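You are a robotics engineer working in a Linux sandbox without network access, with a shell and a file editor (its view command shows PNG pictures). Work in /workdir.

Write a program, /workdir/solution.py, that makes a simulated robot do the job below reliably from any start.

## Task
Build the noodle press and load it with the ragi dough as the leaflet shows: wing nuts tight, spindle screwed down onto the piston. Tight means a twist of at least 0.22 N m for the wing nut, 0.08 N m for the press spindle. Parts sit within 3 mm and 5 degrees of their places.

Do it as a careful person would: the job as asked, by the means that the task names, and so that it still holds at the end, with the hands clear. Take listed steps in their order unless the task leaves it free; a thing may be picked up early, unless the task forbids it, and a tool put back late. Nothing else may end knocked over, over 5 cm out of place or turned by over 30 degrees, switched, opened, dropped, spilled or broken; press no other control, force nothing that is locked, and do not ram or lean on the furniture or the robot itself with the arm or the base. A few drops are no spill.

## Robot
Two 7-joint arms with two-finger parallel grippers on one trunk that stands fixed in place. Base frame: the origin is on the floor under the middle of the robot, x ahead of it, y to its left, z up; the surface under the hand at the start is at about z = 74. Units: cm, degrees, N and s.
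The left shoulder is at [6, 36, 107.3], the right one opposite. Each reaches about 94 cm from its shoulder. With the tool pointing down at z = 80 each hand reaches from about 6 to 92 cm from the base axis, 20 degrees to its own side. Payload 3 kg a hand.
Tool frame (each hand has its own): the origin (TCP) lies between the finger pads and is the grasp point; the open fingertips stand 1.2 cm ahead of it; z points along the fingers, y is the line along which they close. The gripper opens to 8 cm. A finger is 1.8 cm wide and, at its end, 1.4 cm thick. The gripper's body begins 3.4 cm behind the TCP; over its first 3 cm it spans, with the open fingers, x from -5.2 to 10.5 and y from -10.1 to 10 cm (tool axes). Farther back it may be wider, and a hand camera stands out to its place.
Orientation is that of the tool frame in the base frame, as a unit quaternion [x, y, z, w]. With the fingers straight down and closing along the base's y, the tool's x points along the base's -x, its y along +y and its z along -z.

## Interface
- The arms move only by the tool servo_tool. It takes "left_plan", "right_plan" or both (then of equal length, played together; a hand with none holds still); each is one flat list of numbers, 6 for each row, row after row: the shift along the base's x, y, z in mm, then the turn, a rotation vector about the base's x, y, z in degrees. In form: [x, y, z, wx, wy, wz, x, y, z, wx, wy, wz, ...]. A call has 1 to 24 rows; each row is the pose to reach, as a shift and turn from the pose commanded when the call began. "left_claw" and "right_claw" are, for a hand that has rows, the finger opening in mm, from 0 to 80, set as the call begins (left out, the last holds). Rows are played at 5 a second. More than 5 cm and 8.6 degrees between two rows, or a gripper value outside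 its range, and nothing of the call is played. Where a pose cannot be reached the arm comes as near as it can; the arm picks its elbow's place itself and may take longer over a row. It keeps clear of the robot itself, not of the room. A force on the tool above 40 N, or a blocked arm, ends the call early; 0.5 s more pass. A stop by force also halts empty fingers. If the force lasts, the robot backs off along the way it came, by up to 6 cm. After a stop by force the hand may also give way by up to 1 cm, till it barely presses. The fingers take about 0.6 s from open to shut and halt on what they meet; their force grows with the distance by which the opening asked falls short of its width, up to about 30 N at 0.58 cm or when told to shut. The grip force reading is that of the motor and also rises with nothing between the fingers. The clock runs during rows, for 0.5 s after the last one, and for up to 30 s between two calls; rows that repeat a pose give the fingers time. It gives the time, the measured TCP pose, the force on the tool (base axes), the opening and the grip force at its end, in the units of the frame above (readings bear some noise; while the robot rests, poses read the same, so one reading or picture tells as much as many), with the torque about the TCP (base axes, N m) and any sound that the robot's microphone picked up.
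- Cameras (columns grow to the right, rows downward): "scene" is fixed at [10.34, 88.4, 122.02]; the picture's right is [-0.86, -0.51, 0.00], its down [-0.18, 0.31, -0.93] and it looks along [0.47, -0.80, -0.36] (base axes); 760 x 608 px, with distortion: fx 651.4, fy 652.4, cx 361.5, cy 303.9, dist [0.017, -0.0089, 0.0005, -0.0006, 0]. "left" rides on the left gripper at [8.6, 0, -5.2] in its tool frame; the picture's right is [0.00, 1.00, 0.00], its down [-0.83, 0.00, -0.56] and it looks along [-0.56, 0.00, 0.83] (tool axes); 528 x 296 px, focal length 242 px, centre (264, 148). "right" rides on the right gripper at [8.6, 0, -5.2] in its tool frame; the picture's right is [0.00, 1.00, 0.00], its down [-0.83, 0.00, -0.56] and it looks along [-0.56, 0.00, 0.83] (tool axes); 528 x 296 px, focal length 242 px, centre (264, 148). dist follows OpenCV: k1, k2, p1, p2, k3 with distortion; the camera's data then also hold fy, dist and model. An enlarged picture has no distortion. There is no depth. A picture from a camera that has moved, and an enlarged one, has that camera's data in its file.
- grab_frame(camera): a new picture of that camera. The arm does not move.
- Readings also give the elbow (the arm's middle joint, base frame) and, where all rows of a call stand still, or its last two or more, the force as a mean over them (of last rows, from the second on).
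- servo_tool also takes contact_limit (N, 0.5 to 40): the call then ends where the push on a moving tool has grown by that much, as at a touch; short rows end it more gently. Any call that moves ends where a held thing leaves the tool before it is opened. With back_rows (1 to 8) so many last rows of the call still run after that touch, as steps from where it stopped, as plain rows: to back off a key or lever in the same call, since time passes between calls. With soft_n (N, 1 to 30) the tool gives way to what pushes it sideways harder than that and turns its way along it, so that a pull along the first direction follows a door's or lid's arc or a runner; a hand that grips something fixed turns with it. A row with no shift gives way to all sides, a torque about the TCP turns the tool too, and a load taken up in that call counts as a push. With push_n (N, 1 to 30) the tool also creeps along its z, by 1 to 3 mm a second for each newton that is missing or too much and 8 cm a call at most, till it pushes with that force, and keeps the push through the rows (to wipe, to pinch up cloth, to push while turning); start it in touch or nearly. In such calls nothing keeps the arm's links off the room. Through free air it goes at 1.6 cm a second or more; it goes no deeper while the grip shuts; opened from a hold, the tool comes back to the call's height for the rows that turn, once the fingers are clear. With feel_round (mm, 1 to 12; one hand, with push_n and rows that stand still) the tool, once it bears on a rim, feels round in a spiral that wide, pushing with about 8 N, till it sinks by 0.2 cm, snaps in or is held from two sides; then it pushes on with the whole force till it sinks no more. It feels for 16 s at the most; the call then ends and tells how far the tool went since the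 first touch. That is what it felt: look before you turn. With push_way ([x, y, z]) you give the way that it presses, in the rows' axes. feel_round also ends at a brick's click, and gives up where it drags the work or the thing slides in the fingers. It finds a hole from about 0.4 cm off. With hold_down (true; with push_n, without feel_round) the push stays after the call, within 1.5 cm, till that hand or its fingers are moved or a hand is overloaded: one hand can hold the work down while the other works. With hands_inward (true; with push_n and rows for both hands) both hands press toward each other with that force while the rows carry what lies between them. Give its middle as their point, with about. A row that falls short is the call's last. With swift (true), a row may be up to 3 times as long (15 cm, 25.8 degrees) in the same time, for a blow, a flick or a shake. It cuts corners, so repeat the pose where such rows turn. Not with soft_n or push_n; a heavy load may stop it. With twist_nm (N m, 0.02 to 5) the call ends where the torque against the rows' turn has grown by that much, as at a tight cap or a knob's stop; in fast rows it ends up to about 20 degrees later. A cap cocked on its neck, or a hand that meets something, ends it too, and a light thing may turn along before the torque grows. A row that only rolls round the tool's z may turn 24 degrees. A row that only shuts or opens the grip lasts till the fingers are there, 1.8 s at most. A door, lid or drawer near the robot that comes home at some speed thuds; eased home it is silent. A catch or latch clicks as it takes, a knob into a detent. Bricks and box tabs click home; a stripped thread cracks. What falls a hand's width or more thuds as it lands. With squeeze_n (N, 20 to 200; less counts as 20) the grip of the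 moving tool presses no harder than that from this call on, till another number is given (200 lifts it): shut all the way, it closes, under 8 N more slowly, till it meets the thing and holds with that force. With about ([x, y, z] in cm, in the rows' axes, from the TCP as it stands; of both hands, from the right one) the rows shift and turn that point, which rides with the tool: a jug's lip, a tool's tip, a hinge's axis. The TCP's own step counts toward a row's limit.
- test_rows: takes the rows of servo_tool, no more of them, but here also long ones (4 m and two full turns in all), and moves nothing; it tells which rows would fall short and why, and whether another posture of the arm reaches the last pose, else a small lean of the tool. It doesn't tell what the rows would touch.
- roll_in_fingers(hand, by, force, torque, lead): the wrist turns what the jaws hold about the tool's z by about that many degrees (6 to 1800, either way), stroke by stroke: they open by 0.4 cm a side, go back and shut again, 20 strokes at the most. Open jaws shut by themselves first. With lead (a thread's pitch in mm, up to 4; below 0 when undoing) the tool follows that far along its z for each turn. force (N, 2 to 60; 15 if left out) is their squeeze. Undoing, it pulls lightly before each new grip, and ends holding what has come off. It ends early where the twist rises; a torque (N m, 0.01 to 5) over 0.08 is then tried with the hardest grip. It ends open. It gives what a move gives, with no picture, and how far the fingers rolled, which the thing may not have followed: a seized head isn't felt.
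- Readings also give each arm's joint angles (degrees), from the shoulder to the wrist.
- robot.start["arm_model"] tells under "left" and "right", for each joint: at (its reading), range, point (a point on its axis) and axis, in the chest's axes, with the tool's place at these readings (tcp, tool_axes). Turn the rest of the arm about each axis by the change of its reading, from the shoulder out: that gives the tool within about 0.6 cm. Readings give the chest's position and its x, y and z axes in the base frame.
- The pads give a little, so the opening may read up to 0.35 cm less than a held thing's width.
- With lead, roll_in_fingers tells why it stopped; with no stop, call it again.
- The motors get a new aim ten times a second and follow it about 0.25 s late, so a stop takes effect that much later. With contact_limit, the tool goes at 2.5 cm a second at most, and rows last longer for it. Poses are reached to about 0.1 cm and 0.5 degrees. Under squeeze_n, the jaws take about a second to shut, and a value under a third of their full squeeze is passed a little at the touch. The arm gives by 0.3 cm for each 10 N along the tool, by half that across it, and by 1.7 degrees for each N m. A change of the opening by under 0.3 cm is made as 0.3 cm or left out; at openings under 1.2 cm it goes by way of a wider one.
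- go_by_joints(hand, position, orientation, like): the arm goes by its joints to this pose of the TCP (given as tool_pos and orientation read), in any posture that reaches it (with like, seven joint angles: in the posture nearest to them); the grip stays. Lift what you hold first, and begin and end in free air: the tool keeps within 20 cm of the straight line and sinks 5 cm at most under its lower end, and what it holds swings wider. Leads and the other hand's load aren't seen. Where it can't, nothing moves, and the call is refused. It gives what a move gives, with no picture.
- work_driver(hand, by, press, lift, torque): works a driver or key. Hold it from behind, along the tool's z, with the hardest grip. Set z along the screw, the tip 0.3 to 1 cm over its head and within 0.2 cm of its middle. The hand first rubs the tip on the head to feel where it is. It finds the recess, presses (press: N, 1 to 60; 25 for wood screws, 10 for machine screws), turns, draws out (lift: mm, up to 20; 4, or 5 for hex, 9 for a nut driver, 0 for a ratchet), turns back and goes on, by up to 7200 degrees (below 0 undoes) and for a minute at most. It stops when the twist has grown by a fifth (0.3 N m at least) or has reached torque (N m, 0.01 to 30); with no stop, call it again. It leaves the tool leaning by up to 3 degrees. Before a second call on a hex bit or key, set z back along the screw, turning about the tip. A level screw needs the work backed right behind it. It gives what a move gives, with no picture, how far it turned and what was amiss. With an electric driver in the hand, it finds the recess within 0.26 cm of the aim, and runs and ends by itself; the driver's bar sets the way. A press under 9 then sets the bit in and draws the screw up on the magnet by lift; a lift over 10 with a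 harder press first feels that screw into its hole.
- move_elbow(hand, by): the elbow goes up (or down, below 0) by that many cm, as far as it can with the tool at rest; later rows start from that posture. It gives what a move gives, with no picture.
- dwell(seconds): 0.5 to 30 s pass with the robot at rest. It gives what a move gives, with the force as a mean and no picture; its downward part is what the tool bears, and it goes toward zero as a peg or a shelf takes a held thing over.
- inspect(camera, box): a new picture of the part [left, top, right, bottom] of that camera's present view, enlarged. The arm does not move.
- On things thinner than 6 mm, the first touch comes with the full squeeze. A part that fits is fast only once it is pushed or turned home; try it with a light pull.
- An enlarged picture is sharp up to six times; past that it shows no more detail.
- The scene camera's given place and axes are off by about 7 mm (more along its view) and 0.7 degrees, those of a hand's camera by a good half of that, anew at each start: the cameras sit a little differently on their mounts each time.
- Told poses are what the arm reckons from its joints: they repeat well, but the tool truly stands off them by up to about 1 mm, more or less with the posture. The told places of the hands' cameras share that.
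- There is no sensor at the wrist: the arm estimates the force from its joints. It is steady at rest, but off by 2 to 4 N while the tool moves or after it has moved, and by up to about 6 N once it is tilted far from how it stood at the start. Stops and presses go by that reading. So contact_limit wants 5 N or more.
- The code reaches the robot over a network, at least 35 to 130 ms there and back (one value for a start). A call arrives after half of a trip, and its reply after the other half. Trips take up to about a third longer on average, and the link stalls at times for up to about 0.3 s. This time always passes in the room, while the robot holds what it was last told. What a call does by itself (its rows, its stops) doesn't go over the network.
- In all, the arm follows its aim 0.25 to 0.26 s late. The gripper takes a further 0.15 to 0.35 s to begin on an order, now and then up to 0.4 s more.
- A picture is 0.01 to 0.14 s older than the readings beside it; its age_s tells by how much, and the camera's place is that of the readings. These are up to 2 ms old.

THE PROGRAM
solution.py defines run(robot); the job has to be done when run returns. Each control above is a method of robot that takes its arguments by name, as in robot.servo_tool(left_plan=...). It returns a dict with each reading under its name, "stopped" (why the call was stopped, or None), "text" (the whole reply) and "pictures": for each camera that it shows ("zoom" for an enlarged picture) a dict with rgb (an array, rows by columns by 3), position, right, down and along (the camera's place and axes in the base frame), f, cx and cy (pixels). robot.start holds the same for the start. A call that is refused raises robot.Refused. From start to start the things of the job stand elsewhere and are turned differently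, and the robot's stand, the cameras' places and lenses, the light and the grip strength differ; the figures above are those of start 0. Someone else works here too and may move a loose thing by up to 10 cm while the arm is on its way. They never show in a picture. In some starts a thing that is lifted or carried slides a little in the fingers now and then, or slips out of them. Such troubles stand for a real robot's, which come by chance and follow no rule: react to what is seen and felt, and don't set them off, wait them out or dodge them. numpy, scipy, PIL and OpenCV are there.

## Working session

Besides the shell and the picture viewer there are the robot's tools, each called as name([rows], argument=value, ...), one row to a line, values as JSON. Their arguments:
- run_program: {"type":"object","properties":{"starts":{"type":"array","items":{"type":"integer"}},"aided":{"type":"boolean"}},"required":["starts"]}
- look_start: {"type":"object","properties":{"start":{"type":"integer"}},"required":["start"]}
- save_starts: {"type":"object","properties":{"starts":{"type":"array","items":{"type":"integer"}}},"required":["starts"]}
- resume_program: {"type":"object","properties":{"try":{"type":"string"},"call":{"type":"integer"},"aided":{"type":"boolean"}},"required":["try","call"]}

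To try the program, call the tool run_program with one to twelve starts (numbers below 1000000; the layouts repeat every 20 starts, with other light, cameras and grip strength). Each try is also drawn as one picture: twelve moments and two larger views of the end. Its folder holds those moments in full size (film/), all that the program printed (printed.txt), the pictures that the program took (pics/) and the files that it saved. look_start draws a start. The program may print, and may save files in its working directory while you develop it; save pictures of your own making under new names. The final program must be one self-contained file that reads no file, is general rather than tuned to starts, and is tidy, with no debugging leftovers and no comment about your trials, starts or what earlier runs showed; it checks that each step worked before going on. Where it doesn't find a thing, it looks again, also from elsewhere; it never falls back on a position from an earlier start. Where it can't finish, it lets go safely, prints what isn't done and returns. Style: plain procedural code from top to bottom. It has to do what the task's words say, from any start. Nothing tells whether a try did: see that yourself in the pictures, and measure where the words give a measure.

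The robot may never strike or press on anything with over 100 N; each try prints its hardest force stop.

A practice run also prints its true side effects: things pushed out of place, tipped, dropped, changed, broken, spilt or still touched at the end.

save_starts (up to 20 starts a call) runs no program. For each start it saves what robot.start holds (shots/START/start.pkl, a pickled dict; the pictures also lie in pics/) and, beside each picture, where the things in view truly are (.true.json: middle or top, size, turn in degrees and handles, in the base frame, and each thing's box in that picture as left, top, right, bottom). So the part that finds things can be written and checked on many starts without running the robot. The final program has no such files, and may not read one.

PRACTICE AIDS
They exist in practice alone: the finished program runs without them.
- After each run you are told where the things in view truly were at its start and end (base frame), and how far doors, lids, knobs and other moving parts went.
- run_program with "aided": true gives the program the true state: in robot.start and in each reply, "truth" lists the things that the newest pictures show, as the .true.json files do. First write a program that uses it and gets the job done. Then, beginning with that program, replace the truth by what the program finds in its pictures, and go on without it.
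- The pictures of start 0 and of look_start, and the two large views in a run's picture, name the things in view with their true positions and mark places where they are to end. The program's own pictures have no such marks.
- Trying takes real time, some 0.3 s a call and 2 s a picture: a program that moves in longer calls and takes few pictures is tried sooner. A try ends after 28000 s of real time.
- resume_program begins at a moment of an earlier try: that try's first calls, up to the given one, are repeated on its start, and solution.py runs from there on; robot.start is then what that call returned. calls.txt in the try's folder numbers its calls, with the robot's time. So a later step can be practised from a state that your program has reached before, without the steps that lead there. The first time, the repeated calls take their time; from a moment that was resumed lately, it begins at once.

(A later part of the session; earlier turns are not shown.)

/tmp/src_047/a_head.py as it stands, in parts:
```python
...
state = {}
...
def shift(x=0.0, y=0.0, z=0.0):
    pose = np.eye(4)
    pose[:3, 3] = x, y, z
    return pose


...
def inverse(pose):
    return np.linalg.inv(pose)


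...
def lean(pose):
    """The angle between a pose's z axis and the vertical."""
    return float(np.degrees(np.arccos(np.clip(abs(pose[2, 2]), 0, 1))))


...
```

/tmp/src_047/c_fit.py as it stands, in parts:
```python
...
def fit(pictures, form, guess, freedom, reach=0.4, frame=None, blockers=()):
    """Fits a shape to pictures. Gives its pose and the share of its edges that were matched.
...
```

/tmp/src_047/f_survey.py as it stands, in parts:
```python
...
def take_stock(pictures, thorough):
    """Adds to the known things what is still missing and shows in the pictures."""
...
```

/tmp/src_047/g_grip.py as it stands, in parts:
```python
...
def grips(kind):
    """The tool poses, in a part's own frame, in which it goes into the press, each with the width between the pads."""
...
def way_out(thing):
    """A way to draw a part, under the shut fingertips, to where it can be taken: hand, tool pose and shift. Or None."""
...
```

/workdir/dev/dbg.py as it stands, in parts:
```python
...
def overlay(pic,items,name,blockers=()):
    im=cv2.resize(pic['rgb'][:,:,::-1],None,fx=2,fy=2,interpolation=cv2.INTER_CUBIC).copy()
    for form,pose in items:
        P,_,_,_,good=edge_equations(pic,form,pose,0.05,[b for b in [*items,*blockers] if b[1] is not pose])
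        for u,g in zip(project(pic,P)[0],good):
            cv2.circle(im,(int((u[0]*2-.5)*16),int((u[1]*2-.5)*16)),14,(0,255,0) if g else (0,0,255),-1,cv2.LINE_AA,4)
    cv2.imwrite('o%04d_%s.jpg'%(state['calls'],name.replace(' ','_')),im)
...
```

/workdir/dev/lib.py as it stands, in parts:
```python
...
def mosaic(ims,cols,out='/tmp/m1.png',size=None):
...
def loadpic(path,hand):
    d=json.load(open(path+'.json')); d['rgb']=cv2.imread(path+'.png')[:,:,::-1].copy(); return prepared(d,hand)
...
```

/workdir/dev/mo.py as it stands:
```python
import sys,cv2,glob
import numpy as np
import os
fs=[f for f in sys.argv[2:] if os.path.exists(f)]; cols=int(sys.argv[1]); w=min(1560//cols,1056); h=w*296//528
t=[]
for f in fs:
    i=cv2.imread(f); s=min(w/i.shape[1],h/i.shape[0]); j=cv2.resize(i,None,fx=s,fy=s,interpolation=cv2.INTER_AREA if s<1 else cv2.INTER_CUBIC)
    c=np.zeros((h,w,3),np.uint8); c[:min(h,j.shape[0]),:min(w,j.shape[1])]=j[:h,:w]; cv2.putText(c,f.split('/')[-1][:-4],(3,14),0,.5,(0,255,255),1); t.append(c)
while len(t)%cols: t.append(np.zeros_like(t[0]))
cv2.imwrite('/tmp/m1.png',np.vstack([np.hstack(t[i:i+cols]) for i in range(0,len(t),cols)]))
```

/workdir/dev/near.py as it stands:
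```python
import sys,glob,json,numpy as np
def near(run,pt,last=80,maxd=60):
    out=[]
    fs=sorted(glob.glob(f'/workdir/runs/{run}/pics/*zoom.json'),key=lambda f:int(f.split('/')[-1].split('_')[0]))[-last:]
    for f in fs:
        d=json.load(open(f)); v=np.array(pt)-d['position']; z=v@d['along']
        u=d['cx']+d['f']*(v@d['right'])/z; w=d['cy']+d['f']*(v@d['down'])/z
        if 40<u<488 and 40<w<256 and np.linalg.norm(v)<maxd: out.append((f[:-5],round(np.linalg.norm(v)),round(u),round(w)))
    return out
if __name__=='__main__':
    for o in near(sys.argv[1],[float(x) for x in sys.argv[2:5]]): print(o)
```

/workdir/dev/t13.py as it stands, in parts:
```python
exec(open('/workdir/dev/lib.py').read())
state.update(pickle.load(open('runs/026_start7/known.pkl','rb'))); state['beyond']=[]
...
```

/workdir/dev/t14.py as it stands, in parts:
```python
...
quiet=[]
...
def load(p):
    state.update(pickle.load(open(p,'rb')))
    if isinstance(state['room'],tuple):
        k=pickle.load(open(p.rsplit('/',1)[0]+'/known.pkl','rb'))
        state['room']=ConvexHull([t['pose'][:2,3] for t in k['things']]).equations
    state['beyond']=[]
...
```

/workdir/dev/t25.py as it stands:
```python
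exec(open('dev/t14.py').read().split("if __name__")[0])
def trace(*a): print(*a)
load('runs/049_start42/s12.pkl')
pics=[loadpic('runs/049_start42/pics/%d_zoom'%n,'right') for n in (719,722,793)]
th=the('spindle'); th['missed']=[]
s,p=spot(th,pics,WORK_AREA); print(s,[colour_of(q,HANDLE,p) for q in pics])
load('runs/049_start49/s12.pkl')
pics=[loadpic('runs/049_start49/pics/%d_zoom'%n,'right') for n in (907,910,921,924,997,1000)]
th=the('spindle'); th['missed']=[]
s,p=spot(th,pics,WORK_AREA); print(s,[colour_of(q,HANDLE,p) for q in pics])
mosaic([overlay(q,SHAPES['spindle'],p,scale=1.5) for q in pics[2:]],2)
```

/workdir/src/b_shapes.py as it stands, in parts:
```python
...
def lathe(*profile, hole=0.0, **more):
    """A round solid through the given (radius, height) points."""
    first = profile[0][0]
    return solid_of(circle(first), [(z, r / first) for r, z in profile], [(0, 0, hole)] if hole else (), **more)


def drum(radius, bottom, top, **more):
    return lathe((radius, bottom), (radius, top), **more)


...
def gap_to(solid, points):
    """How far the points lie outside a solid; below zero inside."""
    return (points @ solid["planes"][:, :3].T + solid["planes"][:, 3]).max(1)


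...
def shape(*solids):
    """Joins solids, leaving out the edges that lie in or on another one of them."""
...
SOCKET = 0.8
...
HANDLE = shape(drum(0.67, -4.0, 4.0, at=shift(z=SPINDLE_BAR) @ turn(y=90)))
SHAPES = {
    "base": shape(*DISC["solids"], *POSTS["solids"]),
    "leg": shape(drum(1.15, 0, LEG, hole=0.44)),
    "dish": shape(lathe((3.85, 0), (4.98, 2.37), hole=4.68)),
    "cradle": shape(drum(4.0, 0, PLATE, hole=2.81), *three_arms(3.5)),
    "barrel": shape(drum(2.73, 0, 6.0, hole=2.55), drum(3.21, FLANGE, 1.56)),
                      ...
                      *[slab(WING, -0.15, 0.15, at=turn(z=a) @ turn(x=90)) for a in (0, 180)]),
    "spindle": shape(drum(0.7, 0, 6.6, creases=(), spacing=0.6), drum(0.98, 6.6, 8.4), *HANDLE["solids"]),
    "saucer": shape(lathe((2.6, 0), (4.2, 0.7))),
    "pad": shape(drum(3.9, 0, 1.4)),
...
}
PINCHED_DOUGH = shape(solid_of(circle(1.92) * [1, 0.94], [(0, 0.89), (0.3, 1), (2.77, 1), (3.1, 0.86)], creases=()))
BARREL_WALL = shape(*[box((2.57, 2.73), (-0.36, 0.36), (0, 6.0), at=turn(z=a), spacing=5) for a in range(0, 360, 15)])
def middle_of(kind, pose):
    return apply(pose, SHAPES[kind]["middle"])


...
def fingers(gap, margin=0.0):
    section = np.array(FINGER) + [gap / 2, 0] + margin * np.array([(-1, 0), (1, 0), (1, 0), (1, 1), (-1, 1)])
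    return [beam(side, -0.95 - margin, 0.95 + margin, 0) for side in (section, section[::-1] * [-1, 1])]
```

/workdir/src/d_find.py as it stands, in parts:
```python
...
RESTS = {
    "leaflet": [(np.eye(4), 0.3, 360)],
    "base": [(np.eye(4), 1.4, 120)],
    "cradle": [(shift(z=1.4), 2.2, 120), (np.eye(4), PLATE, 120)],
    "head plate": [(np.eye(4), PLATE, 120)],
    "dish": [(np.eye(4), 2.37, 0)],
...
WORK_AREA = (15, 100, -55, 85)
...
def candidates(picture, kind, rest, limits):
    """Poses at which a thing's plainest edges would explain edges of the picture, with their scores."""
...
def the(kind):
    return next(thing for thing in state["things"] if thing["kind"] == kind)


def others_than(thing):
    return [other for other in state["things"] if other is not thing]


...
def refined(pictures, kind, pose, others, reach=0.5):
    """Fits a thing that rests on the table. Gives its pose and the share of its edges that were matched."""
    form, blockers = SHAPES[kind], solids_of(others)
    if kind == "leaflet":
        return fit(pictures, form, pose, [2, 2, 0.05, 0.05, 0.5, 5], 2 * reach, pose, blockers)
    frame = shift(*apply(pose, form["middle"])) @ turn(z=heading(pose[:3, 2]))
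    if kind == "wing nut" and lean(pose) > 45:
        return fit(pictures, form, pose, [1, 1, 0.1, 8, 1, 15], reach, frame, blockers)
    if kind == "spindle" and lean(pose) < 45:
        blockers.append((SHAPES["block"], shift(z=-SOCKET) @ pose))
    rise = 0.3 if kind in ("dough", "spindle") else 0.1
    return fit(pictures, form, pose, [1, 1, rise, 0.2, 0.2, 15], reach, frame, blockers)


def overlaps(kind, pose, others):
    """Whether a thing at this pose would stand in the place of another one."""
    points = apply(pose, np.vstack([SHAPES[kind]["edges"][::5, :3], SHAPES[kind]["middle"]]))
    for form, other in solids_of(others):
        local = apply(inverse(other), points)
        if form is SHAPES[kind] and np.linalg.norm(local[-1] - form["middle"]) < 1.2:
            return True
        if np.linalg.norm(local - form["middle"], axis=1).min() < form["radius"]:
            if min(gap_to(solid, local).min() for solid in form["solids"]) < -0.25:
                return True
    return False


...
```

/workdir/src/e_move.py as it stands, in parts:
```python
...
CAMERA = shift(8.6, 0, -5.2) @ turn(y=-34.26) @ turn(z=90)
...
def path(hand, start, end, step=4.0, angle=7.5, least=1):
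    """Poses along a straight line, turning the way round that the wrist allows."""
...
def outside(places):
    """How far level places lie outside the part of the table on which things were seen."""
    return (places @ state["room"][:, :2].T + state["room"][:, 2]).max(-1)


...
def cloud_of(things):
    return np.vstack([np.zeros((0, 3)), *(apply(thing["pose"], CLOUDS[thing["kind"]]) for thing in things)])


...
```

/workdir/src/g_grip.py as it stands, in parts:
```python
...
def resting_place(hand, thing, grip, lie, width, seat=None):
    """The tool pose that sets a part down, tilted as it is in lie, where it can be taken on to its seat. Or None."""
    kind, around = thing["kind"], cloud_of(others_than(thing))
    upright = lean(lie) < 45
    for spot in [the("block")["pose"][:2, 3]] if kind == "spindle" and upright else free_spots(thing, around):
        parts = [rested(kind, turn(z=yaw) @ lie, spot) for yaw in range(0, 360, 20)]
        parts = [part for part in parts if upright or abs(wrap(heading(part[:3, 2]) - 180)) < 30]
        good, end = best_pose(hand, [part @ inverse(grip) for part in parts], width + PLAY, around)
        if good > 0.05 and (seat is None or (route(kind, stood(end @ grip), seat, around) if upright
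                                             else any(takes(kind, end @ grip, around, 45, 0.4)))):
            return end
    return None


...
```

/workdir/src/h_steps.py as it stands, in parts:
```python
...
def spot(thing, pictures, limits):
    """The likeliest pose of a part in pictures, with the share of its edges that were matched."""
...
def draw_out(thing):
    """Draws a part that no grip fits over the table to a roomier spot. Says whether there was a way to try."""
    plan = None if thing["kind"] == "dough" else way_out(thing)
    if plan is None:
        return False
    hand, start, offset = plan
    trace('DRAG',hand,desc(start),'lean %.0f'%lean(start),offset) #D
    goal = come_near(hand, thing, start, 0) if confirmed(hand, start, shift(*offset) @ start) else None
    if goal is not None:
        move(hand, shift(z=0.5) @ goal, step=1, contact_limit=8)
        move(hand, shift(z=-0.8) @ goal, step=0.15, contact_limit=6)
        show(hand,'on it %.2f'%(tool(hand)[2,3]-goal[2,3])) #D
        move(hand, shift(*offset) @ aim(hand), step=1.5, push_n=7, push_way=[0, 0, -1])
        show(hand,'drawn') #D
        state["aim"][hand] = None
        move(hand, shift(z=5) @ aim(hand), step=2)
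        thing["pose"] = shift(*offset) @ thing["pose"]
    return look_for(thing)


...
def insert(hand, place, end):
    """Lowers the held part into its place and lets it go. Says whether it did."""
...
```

View /tmp/m1.png

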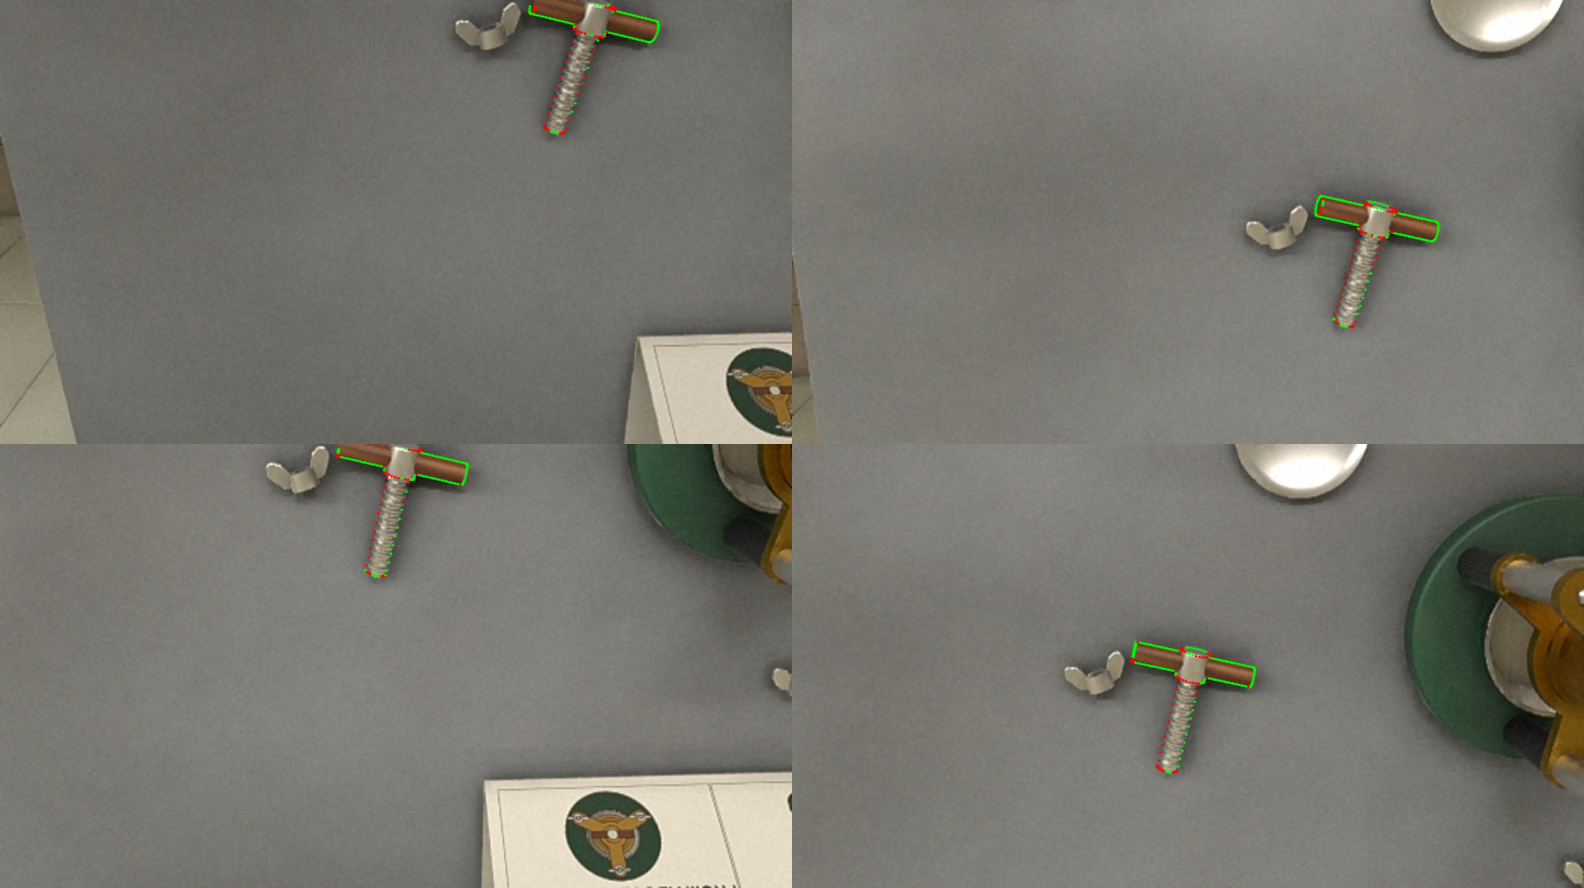

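```bash
cd /workdir && python - <<'E'
import sys; sys.path.insert(0,'/workdir/dev'); from sub import *
sub('b_shapes.py','''    "spindle": shape(drum(0.7, 0, 6.6, creases=(), spacing=0.6), drum(0.98, 6.6, 8.4), *HANDLE["solids"]),
''','''    "spindle": shape(drum(0.7, 0, 1.8, creases=()), drum(0.55, 1.8, 6.6, creases=()), drum(0.98, 6.6, 8.4), *HANDLE["solids"]),
''')
E
python dev/t25.py
```

```text
spot find spindle [39.285  0.783 74.828] lean 88 0.63
spot find_leaning spindle [39.286  0.784 75.038] lean 88 0.64
spot find_leaning spindle [33.096  3.331 75.089] lean 87 0.52
spot find_leaning spindle [56.335 17.154 86.163] lean 23 0.52
0.6440281030444965 [array([ 0.465, -0.252, -0.402]), array([ 0.539, -0.289, -0.526]), array([ 0.456, -0.256, -0.391])]
spot find spindle [ 51.405 -16.234  74.815] lean 88 0.67
spot find spindle [ 44.882 -14.746  74.802] lean 88 0.41
spot find spindle [ 51.975 -50.92   78.998] lean 0 0.36
spot find_leaning spindle [ 51.412 -16.244  74.894] lean 90 0.67
spot find_leaning spindle [48.967  1.514 89.213] lean 63 0.25
0.6691967109424415 [array([ 0.54 , -0.294, -0.333]), array([ 0.563, -0.293, -0.395]), array([ 0.554, -0.297, -0.366]), array([ 0.563, -0.305, -0.375]), array([ 0.587, -0.314, -0.372]), array([ 0.548, -0.295, -0.351])]
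```

View /tmp/m1.png

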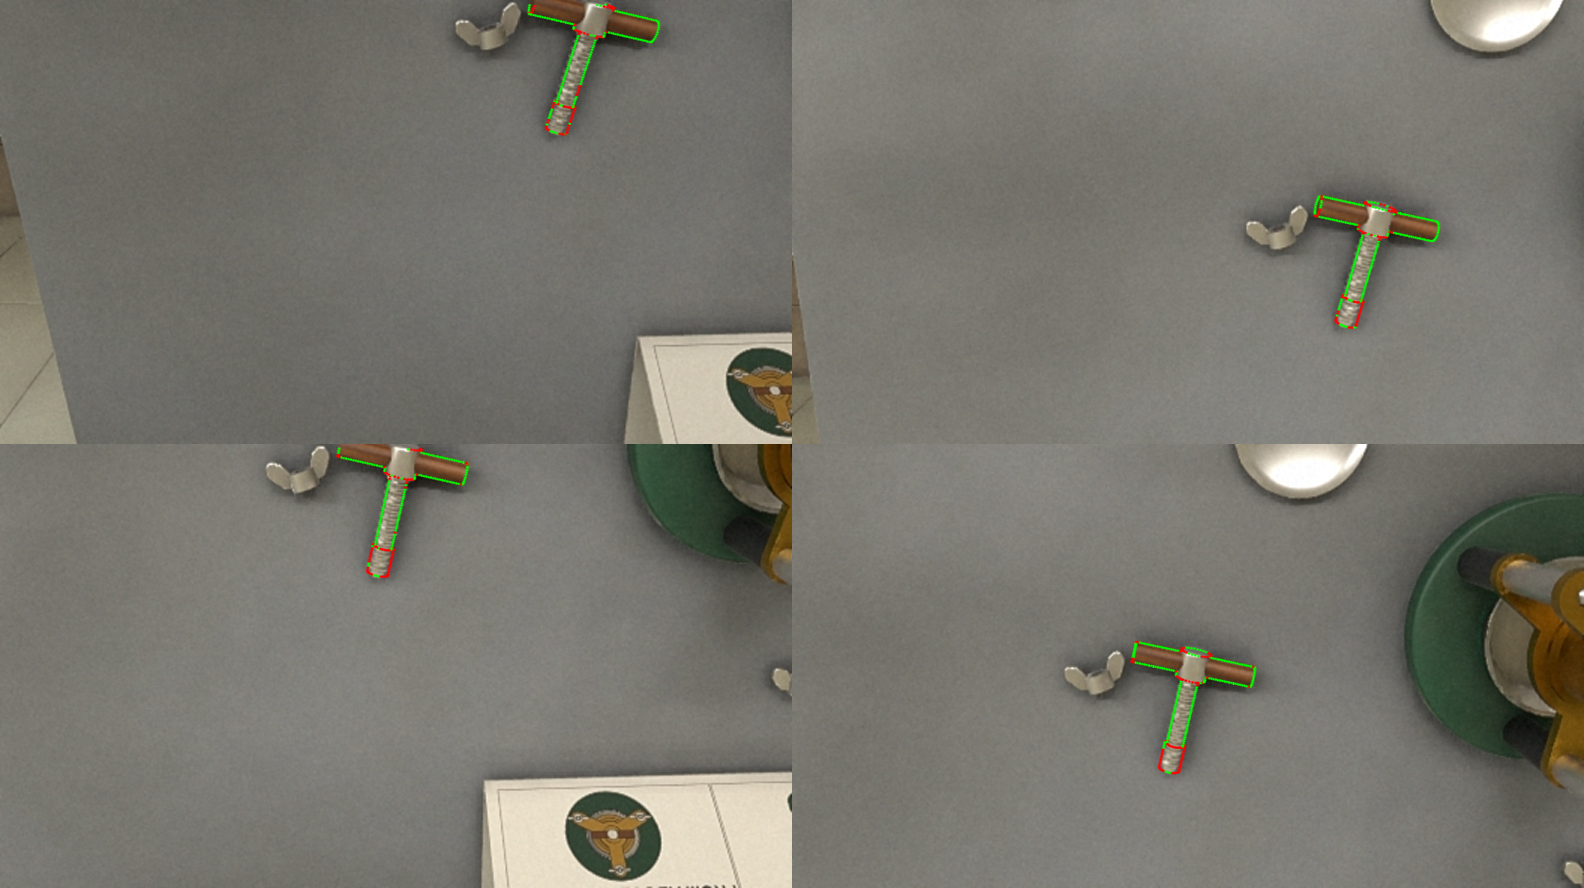

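```bash
cd /workdir && cat > dev/t26.py <<'E'
exec(open('dev/t14.py').read().split("if __name__")[0])
import re
A=shape(drum(0.7, 0, 6.6, creases=()), drum(0.98, 6.6, 8.4), *HANDLE["solids"])
B=shape(drum(0.56, 0, 6.6, creases=()), drum(0.98, 6.6, 8.4), *HANDLE["solids"])
C=shape(lathe((0.64,0),(0.52,6.6), creases=()), drum(0.98, 6.6, 8.4), *HANDLE["solids"])
D=shape(lathe((0.4,-0.2),(0.58,0.05),(0.58,6.6), creases=()), drum(0.98, 6.6, 8.4), *HANDLE["solids"])
ims=[]
for d in sorted(glob.glob('runs/047_start*')):
    try: load(d+'/s16.pkl')
    except Exception: continue
    hand=state['working']
    fs=sorted(glob.glob(d+'/pics/*_zoom.png'),key=lambda f:int(re.findall(r'(\d+)_zoom',f)[0]))[-6:]
    for f in fs:
        p=loadpic(f[:-4],hand); frame=p['told']@inverse(CAMERA)
        if frame[2,3]<74+20: continue
        p["blockers"] = [({"solids": fingers(1.89, 0.15), "middle": np.zeros(3), "radius": 9}, frame)]
        g=frame@inverse(grips('spindle')[0][0])
        r=[fit([p],F,g,[0.02, 0.1, 0.2, 2, 2, 2],0.4,frame) for F in (A,B,C,D)]
        if r[0][1]>0.6 and abs(frame[2,3]-74-25.5)<1.5:
            print(f[5:30],' | '.join('%s %.2f'%((inverse(g)@q)[:3,3].round(2),s) for q,s in r))
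            if len(ims)<4: ims+= [overlay(p,A,r[0][0],scale=1.5),overlay(p,D,r[3][0],scale=1.5)]
mosaic(ims,2)
E
python dev/t26.py
```

```text
047_start21/pics/1017_zoo [ 0.08  0.01 -0.07] 0.90 | [-0.01 -0.1  -0.07] 0.85 | [ 0.02 -0.01 -0.07] 0.85 | [-0.01 -0.12 -0.07] 0.85
047_start21/pics/1019_zoo [ 0.06  0.02 -0.03] 0.90 | [-0.08 -0.02 -0.1 ] 0.75 | [-0.   -0.01 -0.06] 0.86 | [-0.08 -0.02 -0.1 ] 0.79
047_start22/pics/1041_zoo [0.1 0.  0.1] 0.88 | [ 0.02 -0.12  0.1 ] 0.86 | [ 0.06 -0.02  0.1 ] 0.82 | [ 0.01 -0.14  0.1 ] 0.87
047_start22/pics/1043_zoo [0.11 0.02 0.16] 0.94 | [-0.03 -0.04  0.09] 0.70 | [0.05 0.   0.13] 0.81 | [-0.03 -0.01  0.09] 0.69
047_start23/pics/1104_zoo [ 0.1   0.04 -0.04] 0.86 | [ 0.03 -0.13 -0.03] 0.82 | [ 0.04 -0.   -0.04] 0.83 | [-0.04  0.   -0.04] 0.80
047_start23/pics/1106_zoo [ 0.07  0.04 -0.02] 0.90 | [ 0.01 -0.11 -0.06] 0.72 | [ 0.01  0.03 -0.05] 0.69 | [-0.09 -0.04 -0.1 ] 0.72
047_start24/pics/1145_zoo [-0.1  -0.04  0.04] 0.79 | [-0.13  0.11  0.04] 0.75 | [-0.11  0.03  0.04] 0.73 | [-0.11  0.08  0.04] 0.75
047_start24/pics/1147_zoo [ 0.17 -0.04  0.2 ] 0.90 | [-0.04  0.06  0.12] 0.64 | [ 0.08 -0.01  0.16] 0.71 | [-0.04  0.05  0.11] 0.64
047_start27/pics/1259_zoo [ 0.17  0.05 -0.01] 0.85 | [ 0.06 -0.06 -0.02] 0.81 | [ 0.11 -0.01 -0.01] 0.83 | [ 0.06 -0.07 -0.02] 0.82
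047_start27/pics/1261_zoo [0.13 0.05 0.01] 0.82 | [-0.02  0.03 -0.05] 0.57 | [ 0.06  0.06 -0.02] 0.70 | [-0.02  0.05 -0.06] 0.62
047_start30/pics/1019_zoo [ 0.12  0.   -0.03] 0.87 | [-0.01 -0.11 -0.07] 0.86 | [ 0.06  0.04 -0.06] 0.81 | [-0.01 -0.14 -0.07] 0.87
047_start30/pics/1021_zoo [0.12 0.   0.01] 0.93 | [-0.02 -0.05 -0.06] 0.70 | [ 0.06 -0.05 -0.02] 0.81 | [-0.03 -0.05 -0.07] 0.71
047_start31/pics/1091_zoo [0.13 0.   0.09] 0.88 | [ 0.04 -0.13  0.09] 0.84 | [0.07 0.05 0.09] 0.81 | [ 0.05 -0.14  0.09] 0.84
047_start31/pics/1093_zoo [0.1  0.01 0.09] 0.87 | [-0.04 -0.01  0.03] 0.63 | [ 0.03 -0.04  0.06] 0.74 | [-0.04  0.01  0.03] 0.63
047_start34/pics/1094_zoo [ 0.12  0.09 -0.03] 0.86 | [ 0.01 -0.03 -0.06] 0.85 | [ 0.03 -0.   -0.06] 0.87 | [ 0.01 -0.05 -0.06] 0.83
047_start34/pics/1096_zoo [ 0.1   0.09 -0.  ] 0.90 | [-0.05 -0.04 -0.08] 0.69 | [ 0.03  0.06 -0.04] 0.79 | [ 0.01 -0.03 -0.05] 0.70
047_start38/pics/1159_zoo [0.15 0.01 0.06] 0.89 | [-0.01 -0.15  0.04] 0.86 | [ 0.07 -0.01  0.05] 0.83 | [-0.01 -0.13  0.04] 0.88
047_start38/pics/1161_zoo [0.1  0.01 0.11] 0.92 | [-0.05 -0.06  0.04] 0.70 | [ 0.03 -0.01  0.08] 0.81 | [-0.05 -0.02  0.04] 0.68
```

```bash
cd /workdir && python - <<'E'
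import sys; sys.path.insert(0,'/workdir/dev'); from sub import *
sub('b_shapes.py','''    "spindle": shape(drum(0.7, 0, 1.8, creases=()), drum(0.55, 1.8, 6.6, creases=()), drum(0.98, 6.6, 8.4), *HANDLE["solids"]),
''','''    "spindle": shape(drum(0.7, 0, 6.6, creases=()), drum(0.98, 6.6, 8.4), *HANDLE["solids"]),
''')
sub('b_shapes.py','''PINCHED_DOUGH =''','''SPINDLE_CORE = shape(drum(0.54, -0.15, 6.6, creases=()), *SHAPES["spindle"]["solids"][1:])
PINCHED_DOUGH =''')
sub('d_find.py','''    if kind == "spindle" and lean(pose) < 45:
        blockers''','''    if kind == "spindle" and lean(pose) > 45:
        return max((fit(pictures, look, pose, [1, 1, 0.1, 2, 0.5, 15], reach, frame, blockers)
                    for look in (form, SPINDLE_CORE)), key=share_of)
    if kind == "spindle":
        blockers''')
sub('g_grip.py','''    kind, around = thing["kind"], cloud_of(others_than(thing))
    points, nearest''','''    kind, around = thing["kind"], cloud_of(others_than(thing))
    points, nearest''')
sub('h_steps.py','''    plan = None if thing["kind"] == "dough" else way_out(thing)
''','''    on_table = cloud_of([thing])[:, 2].min() < state["table"] + 0.5
    plan = way_out(thing) if on_table and thing["kind"] != "dough" else None
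''')
E
python dev/t25.py; grep -n -B3 -A25 "DROP head" runs/049_start57/trace.txt | cut -c1-200 | head -60; python dev/near.py 049_start57 72.2 30 74.8
```

```text
spot find spindle [39.28   0.775 74.841] lean 88 0.77
0.7661498708010336 [array([ 0.452, -0.249, -0.395]), array([ 0.539, -0.288, -0.528]), array([ 0.455, -0.258, -0.387])]
spot find spindle [ 51.402 -16.241  74.832] lean 88 0.81
spot find spindle [ 44.881 -14.738  74.821] lean 88 0.44
spot find spindle [ 51.973 -50.92   78.998] lean 0 0.37
0.8096219931271478 [array([ 0.55 , -0.297, -0.332]), array([ 0.568, -0.298, -0.396]), array([ 0.547, -0.291, -0.367]), array([ 0.557, -0.303, -0.374]), array([ 0.585, -0.313, -0.372]), array([ 0.554, -0.298, -0.347])]
300-[655 922] held head plate   0.02  -0.02  -0.07 rv [0.07 0.16 0.07] 0.91 gap 3.35 TRUE err [ 2.9  -0.09 -0.04] in tool [1.54 0.8  0.98] tilt 0/0.2
301-[657 923] held head plate   0.02   0.03   0.01 rv [ 0.01 -0.01 -0.13] 0.93 gap 3.35 TRUE err [ 2.9  -0.11  0.01] in tool [1.57 0.81 1.03] tilt 0/0.1
302-[659 929]    > servo_tool heard: thud
303:[659 929] DROP head plate k 18/31 high 20 h 10 r 20.5
304-[867 1178] LOOKED head plate False near [74.67 28.92 73.91] est [75.87 30.13 74.91] 0 [([72.2, 30.0, 75.0], 0)]
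305-[867 1178] RESULT head plate False
('/workdir/runs/049_start57/pics/663_zoom', 38, 417, 92)
('/workdir/runs/049_start57/pics/665_zoom', 38, 478, 200)
('/workdir/runs/049_start57/pics/717_zoom', 37, 274, 130)
('/workdir/runs/049_start57/pics/720_zoom', 37, 289, 147)
('/workdir/runs/049_start57/pics/723_zoom', 36, 252, 137)
('/workdir/runs/049_start57/pics/726_zoom', 36, 274, 136)
('/workdir/runs/049_start57/pics/778_zoom', 55, 283, 121)
('/workdir/runs/049_start57/pics/781_zoom', 56, 282, 229)
('/workdir/runs/049_start57/pics/793_zoom', 43, 438, 206)
('/workdir/runs/049_start57/pics/799_zoom', 37, 448, 53)
('/workdir/runs/049_start57/pics/802_zoom', 45, 429, 194)
('/workdir/runs/049_start57/pics/815_zoom', 59, 424, 223)
('/workdir/runs/049_start57/pics/818_zoom', 58, 425, 113)
('/workdir/runs/049_start57/pics/854_zoom', 56, 178, 121)
('/workdir/runs/049_start57/pics/857_zoom', 57, 178, 230)
('/workdir/runs/049_start57/pics/907_zoom', 58, 143, 230)
('/workdir/runs/049_start57/pics/910_zoom', 57, 143, 122)
('/workdir/runs/049_start57/pics/915_zoom', 57, 389, 120)
('/workdir/runs/049_start57/pics/918_zoom', 58, 389, 230)
```

```bash
cd /workdir && cat > dev/t27.py <<'E'
exec(open('dev/t14.py').read().split("if __name__")[0])
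def trace(*a): print(*a)
load('runs/049_start57/s11.pkl')
pics=[loadpic('runs/049_start57/pics/%d_zoom'%n,'left') for n in (717,720,723,726)]
th=the('head plate'); others=others_than(th)
ims=[]
for p in pics:
    c=candidates(p,'head plate',RESTS['head plate'][0],WORK_AREA)
    for s,pose in c[:3]: print('%.2f'%s,middle_of('head plate',pose),[o['kind'] for o in others if overlaps('head plate',pose,[o])],outside(pose[:2,3]))
    pose,share=refined([p],'head plate',c[0][1],others); print('  fit',pose[:3,3],share)
    im=overlay(p,SHAPES['head plate'],pose,scale=1.5)
    for k in ('pad','leaflet','block'): overlay(p,SHAPES[k],the(k)['pose'],scale=1.5,im=im,col=(255,0,0))
    ims.append(im)
mosaic(ims,2)
E
python dev/t27.py
```

```text
0.87 [75.063 29.481 75.   ] ['pad'] -5.33259755494683
  fit [73.392 29.009 73.958] 0.98125
0.87 [74.976 29.448 75.   ] ['pad'] -5.423517482651292
  fit [73.406 29.031 73.965] 0.9396681749622926
0.86 [74.867 29.389 75.   ] ['pad'] -5.540015198682639
0.27 [62.431  8.3   75.   ] ['base'] -17.976908823128234
0.26 [59.495  8.875 75.   ] ['base'] -21.055827088179548
  fit [73.356 28.949 73.954] 0.9343283582089552
0.85 [75.104 29.364 75.   ] ['pad'] -5.309082798057247
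  fit [73.431 28.966 73.955] 0.9425465838509317
```

View /tmp/m1.png

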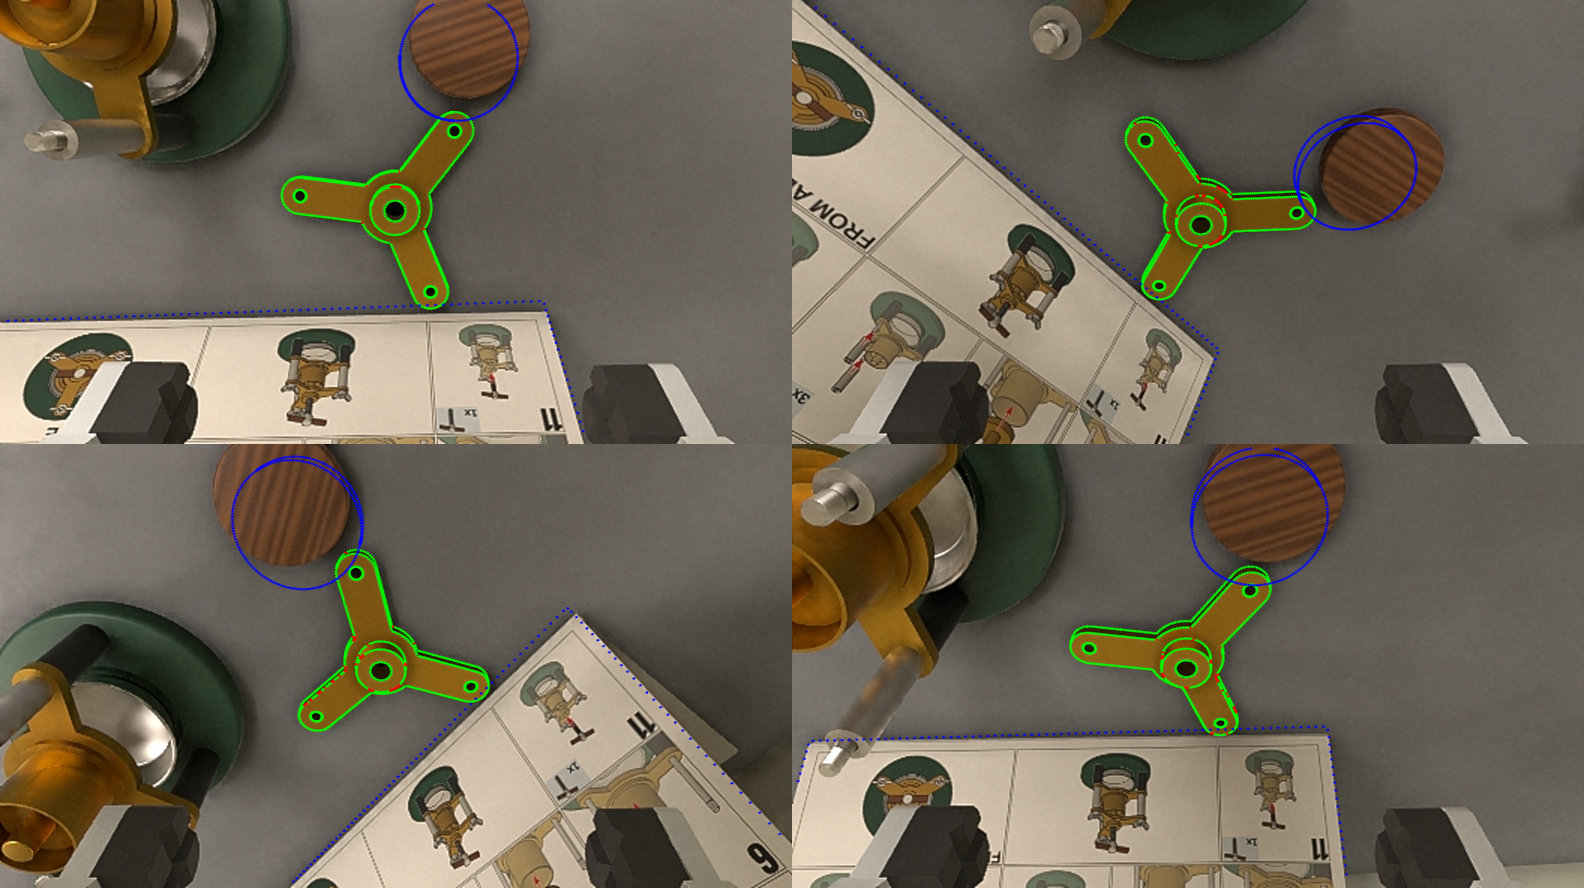

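```bash
cd /workdir && nproc && python - <<'E'
import sys; sys.path.insert(0,'/workdir/dev'); from sub import *
sub('d_find.py','''    """Whether a thing at this pose would stand in the place of another one."""''','''    """Whether a thing at this pose would stand in the place of another one, rather than just graze it."""''')
sub('d_find.py','''            if min(gap_to(solid, local).min() for solid in form["solids"]) < -0.25:
                return True
''','''            inside = np.min([gap_to(solid, local) for solid in form["solids"]], axis=0) < -0.25
            if inside[-1] or inside.mean() > 0.06:
                return True
''')
E
cat > dev/t28.py <<'E'
exec(open('dev/t14.py').read().split("if __name__")[0])
import re
from multiprocessing import Pool
def one(d):
    quiet.clear()
    load(d+'/known.pkl'); old=state['things']; state['things']=[t for t in old if t['kind']=='base']
    fs=sorted(glob.glob(d+'/pics/*_zoom.png'),key=lambda f:int(re.findall(r'(\d+)_zoom',f)[0]))[:16]
    pics=[]
    for i,f in enumerate(fs):
        p=loadpic(f[:-4],'right' if i<8 else 'left'); frame=p['told']@inverse(CAMERA)
        p["blockers"] = [({"solids": fingers(7.99, 0.15), "middle": np.zeros(3), "radius": 9}, frame)]; pics.append(p)
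    take_stock(pics,False)
    bad=[]
    for t in old:
        ds=[np.linalg.norm(middle_of(t['kind'],t['pose'])-middle_of(t['kind'],n['pose'])) for n in state['things'] if n['kind']==t['kind']]
        if min(ds,default=99)>0.4: bad.append((t['kind'],round(min(ds,default=99),1)))
    low=min(quiet,key=lambda q:float(q.split()[-1]))
    return d,bad,low.split()[0],low.split()[-1],[q.split()[-1] for q in quiet if q.startswith('spindle')]
if __name__=='__main__':
    ds=[d for pat in sys.argv[1:] for d in sorted(glob.glob('runs/%s_start*'%pat)) if glob.glob(d+'/known.pkl') and glob.glob(d+'/pics/*_zoom.png')]
    with Pool(4) as pool:
        for r in pool.imap(one,ds): print(*r)
E
OMP_NUM_THREADS=1 timeout 560 python dev/t28.py 047 049; python dev/t27.py | head -3
```

```text
2
runs/047_start21 [] spindle 0.68 ['0.68']
runs/047_start22 [] barrel 0.67 ['0.82']
runs/047_start23 [] sleeve 0.71 ['0.84']
runs/047_start24 [] piston 0.65 ['0.78']
runs/047_start26 [] sleeve 0.60 ['0.69']
runs/047_start27 [] spindle 0.63 ['0.63']
runs/047_start30 [] sleeve 0.59 ['0.79']
runs/047_start31 [] wing 0.71 ['0.83']
runs/047_start34 [] wing 0.71 ['0.81']
runs/047_start38 [] wing 0.73 ['0.83']
runs/049_start40 [] wing 0.70 ['0.79']
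runs/049_start41 [] barrel 0.70 ['0.74']
runs/049_start42 [] barrel 0.65 ['0.85']
runs/049_start43 [] spindle 0.51 ['0.51']
runs/049_start45 [] barrel 0.77 ['0.81']
runs/049_start48 [] barrel 0.67 ['0.82']
runs/049_start49 [] sleeve 0.70 ['0.87']
runs/049_start52 [] wing 0.75 ['0.76']
runs/049_start53 [] wing 0.72 ['0.77']
runs/049_start57 [] barrel 0.66 ['0.88']
0.87 [75.063 29.481 75.   ] [] -5.33259755494683
  fit [73.392 29.009 73.958] 0.98125
0.87 [74.976 29.448 75.   ] [] -5.423517482651292
```

```bash
cd /workdir && grep -n -A25 "DROP barrel" runs/049_start53/trace.txt | cut -c1-200 | head -40; python dev/near.py 049_start53 47.6 3.8 77
```

```text
101:[254 385] DROP barrel k 21/32 high 16 h 18 r 14.4
102-[268 403] spot find_leaning barrel [54.51 13.36 85.33] lean 9 0.21
103-[458 664] spot find barrel [48.35  5.27 76.98] lean 84 0.23
104-[458 664] LOOKED barrel False near [48.61  8.19 74.01] est [48.6   8.19 77.01] 0 [([47.6, 3.8, 77.7], 20)]
105-[458 664] RESULT barrel False
('/workdir/runs/049_start53/pics/297_zoom', 35, 237, 118)
('/workdir/runs/049_start53/pics/300_zoom', 33, 277, 127)
('/workdir/runs/049_start53/pics/303_zoom', 35, 218, 159)
('/workdir/runs/049_start53/pics/306_zoom', 33, 237, 137)
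('/workdir/runs/049_start53/pics/313_zoom', 46, 301, 147)
('/workdir/runs/049_start53/pics/371_zoom', 37, 118, 125)
('/workdir/runs/049_start53/pics/377_zoom', 43, 162, 233)
('/workdir/runs/049_start53/pics/380_zoom', 37, 114, 143)
('/workdir/runs/049_start53/pics/391_zoom', 46, 174, 146)
('/workdir/runs/049_start53/pics/409_zoom', 50, 471, 147)
('/workdir/runs/049_start53/pics/454_zoom', 48, 427, 147)
('/workdir/runs/049_start53/pics/502_zoom', 47, 138, 150)
```

```bash
cd /workdir && python - <<'E'
import sys; sys.path.insert(0,'/workdir/dev'); from sub import *
sub('d_find.py','''    if kind == "spindle" and lean(pose) > 45:
        return max((fit(pictures, look, pose, [1, 1, 0.1, 2, 0.5, 15], reach, frame, blockers)
                    for look in (form, SPINDLE_CORE)), key=share_of)
    if kind == "spindle":
        blockers.append((SHAPES["block"], shift(z=-SOCKET) @ pose))
    rise = 0.3 if kind in ("dough", "spindle") else 0.1
    return fit(pictures, form, pose, [1, 1, rise, 0.2, 0.2, 15], reach, frame, blockers)
''','''    if kind == "spindle" and lean(pose) < 45:
        blockers.append((SHAPES["block"], shift(z=-SOCKET) @ pose))
    freedom = [1, 1, 0.3 if kind in ("dough", "spindle") else 0.1, 0.2, 0.2, 15]
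    forms = (form, SPINDLE_CORE) if kind == "spindle" else (form,)
    return max((fit(pictures, form, pose, freedom, reach, frame, blockers) for form in forms), key=share_of)
''')
E
python dev/t25.py; OMP_NUM_THREADS=1 python - <<'E'
import sys; sys.argv=['x']
exec(open('/workdir/dev/t28.py').read().split("if __name__=='__main__':\n    ds")[0])
for d in ('runs/049_start43','runs/047_start27'): print(one(d))
E
python dev/mo.py 2 runs/049_start53/pics/{297,300,303,306}_zoom.png
```

```text
spot find spindle [39.282  0.773 74.834] lean 88 0.76
spot find spindle [33.086  3.297 74.801] lean 88 0.53
spot find spindle [36.254  1.59  78.976] lean 0 0.17
0.7587096774193548 [array([ 0.454, -0.25 , -0.388]), array([ 0.539, -0.287, -0.52 ]), array([ 0.457, -0.257, -0.386])]
spot find spindle [ 51.402 -16.24   74.829] lean 88 0.81
spot find spindle [ 44.883 -14.745  74.801] lean 88 0.44
spot find spindle [ 51.973 -50.92   78.998] lean 0 0.37
0.8056318681318682 [array([ 0.549, -0.3  , -0.331]), array([ 0.568, -0.3  , -0.39 ]), array([ 0.535, -0.29 , -0.363]), array([ 0.551, -0.302, -0.378]), array([ 0.581, -0.312, -0.367]), array([ 0.554, -0.297, -0.341])]
('runs/049_start43', [], 'spindle', '0.51', ['0.51'])
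('runs/047_start27', [], 'spindle', '0.63', ['0.63'])
```

View /tmp/m1.png

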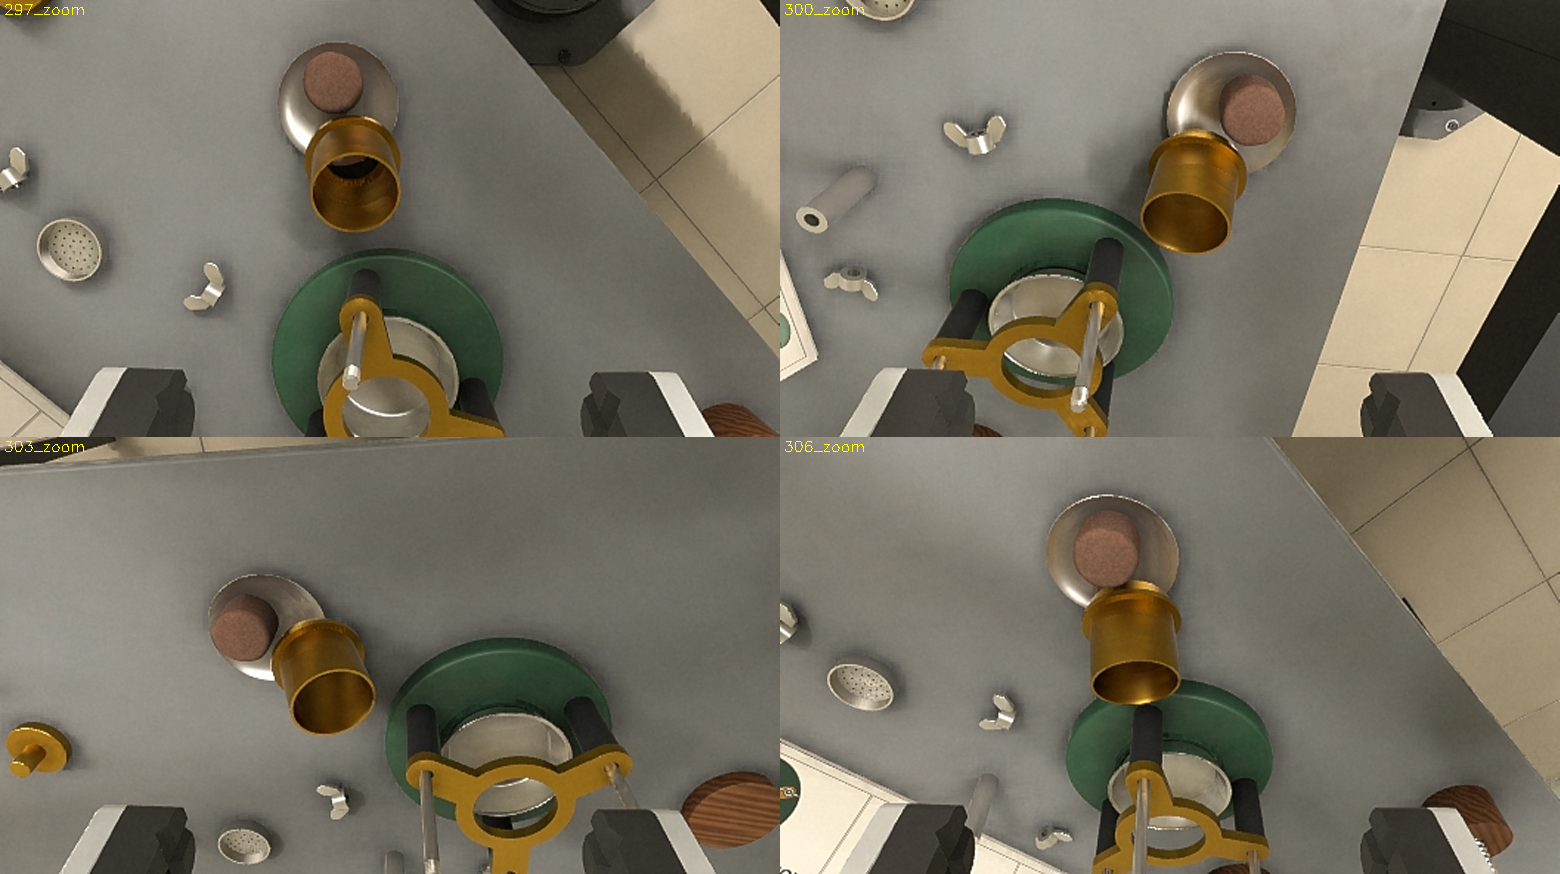

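```bash
cd /workdir && cat > dev/t29.py <<'E'
exec(open('dev/t14.py').read().split("if __name__")[0])
def trace(*a): print(*a)
load('runs/049_start53/s04.pkl')
pics=[loadpic('runs/049_start53/pics/%d_zoom'%n,'left') for n in (297,300,303,306)]
th=the('barrel')
_o=overlaps
def overlaps(kind,pose,others):
    r=_o(kind,pose,others)
    if r: print('   overlap',middle_of(kind,pose),'%.0f'%lean(pose),[o['kind'] for o in others if _o(kind,pose,[o])])
    return r
print(the('dough')['pose'][:3,3])
s,p=spot(th,pics,(35,62,-10,25)); print(s,p)
mosaic([overlay(q,SHAPES['barrel'],p,scale=1.5) for q in pics],2)
E
python dev/t29.py
```

```text
[46.142  0.905 74.504]
   overlap [48.376  4.366 76.952] 84 ['dough']
   overlap [46.52  3.8  77.  ] 0 ['dough']
   overlap [48.975  5.501 76.955] 84 ['barrel']
   overlap [47.057  4.761 76.975] 84 ['barrel']
   overlap [49.949  6.203 77.014] 84 ['barrel']
   overlap [46.975  4.129 77.037] 84 ['barrel']
spot find barrel [47.956  5.035 76.993] lean 0 0.39
   overlap [47.632  4.491 77.435] 12 ['dough']
   overlap [47.499  4.468 77.604] 14 ['dough']
   overlap [56.368 19.61  79.832] 61 ['dish']
   overlap [56.282 16.855 83.586] 2 ['cradle']
   overlap [56.417 16.254 83.696] 17 ['cradle']
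   overlap [54.608 12.126 89.438] 72 ['barrel']
   overlap [48.029  4.537 77.824] 58 ['barrel']
   overlap [51.73  14.686 89.367] 70 ['barrel']
   overlap [48.112  4.968 77.432] 77 ['barrel']
   overlap [46.801  4.019 78.693] 89 ['barrel']
   overlap [54.812 18.497 85.36 ] 67 ['barrel']
spot find_leaning barrel [47.595  4.387 77.436] lean 3 0.41
spot find_leaning barrel [53.435 15.326 89.011] lean 74 0.29
spot find_leaning barrel [56.722 13.066 89.709] lean 76 0.17
0.4110258199581298 [[ 1.    -0.018 -0.026 47.673]
 [ 0.019  0.999  0.039  4.271]
 [ 0.025 -0.039  0.999 74.44 ]
 [ 0.     0.     0.     1.   ]]
```

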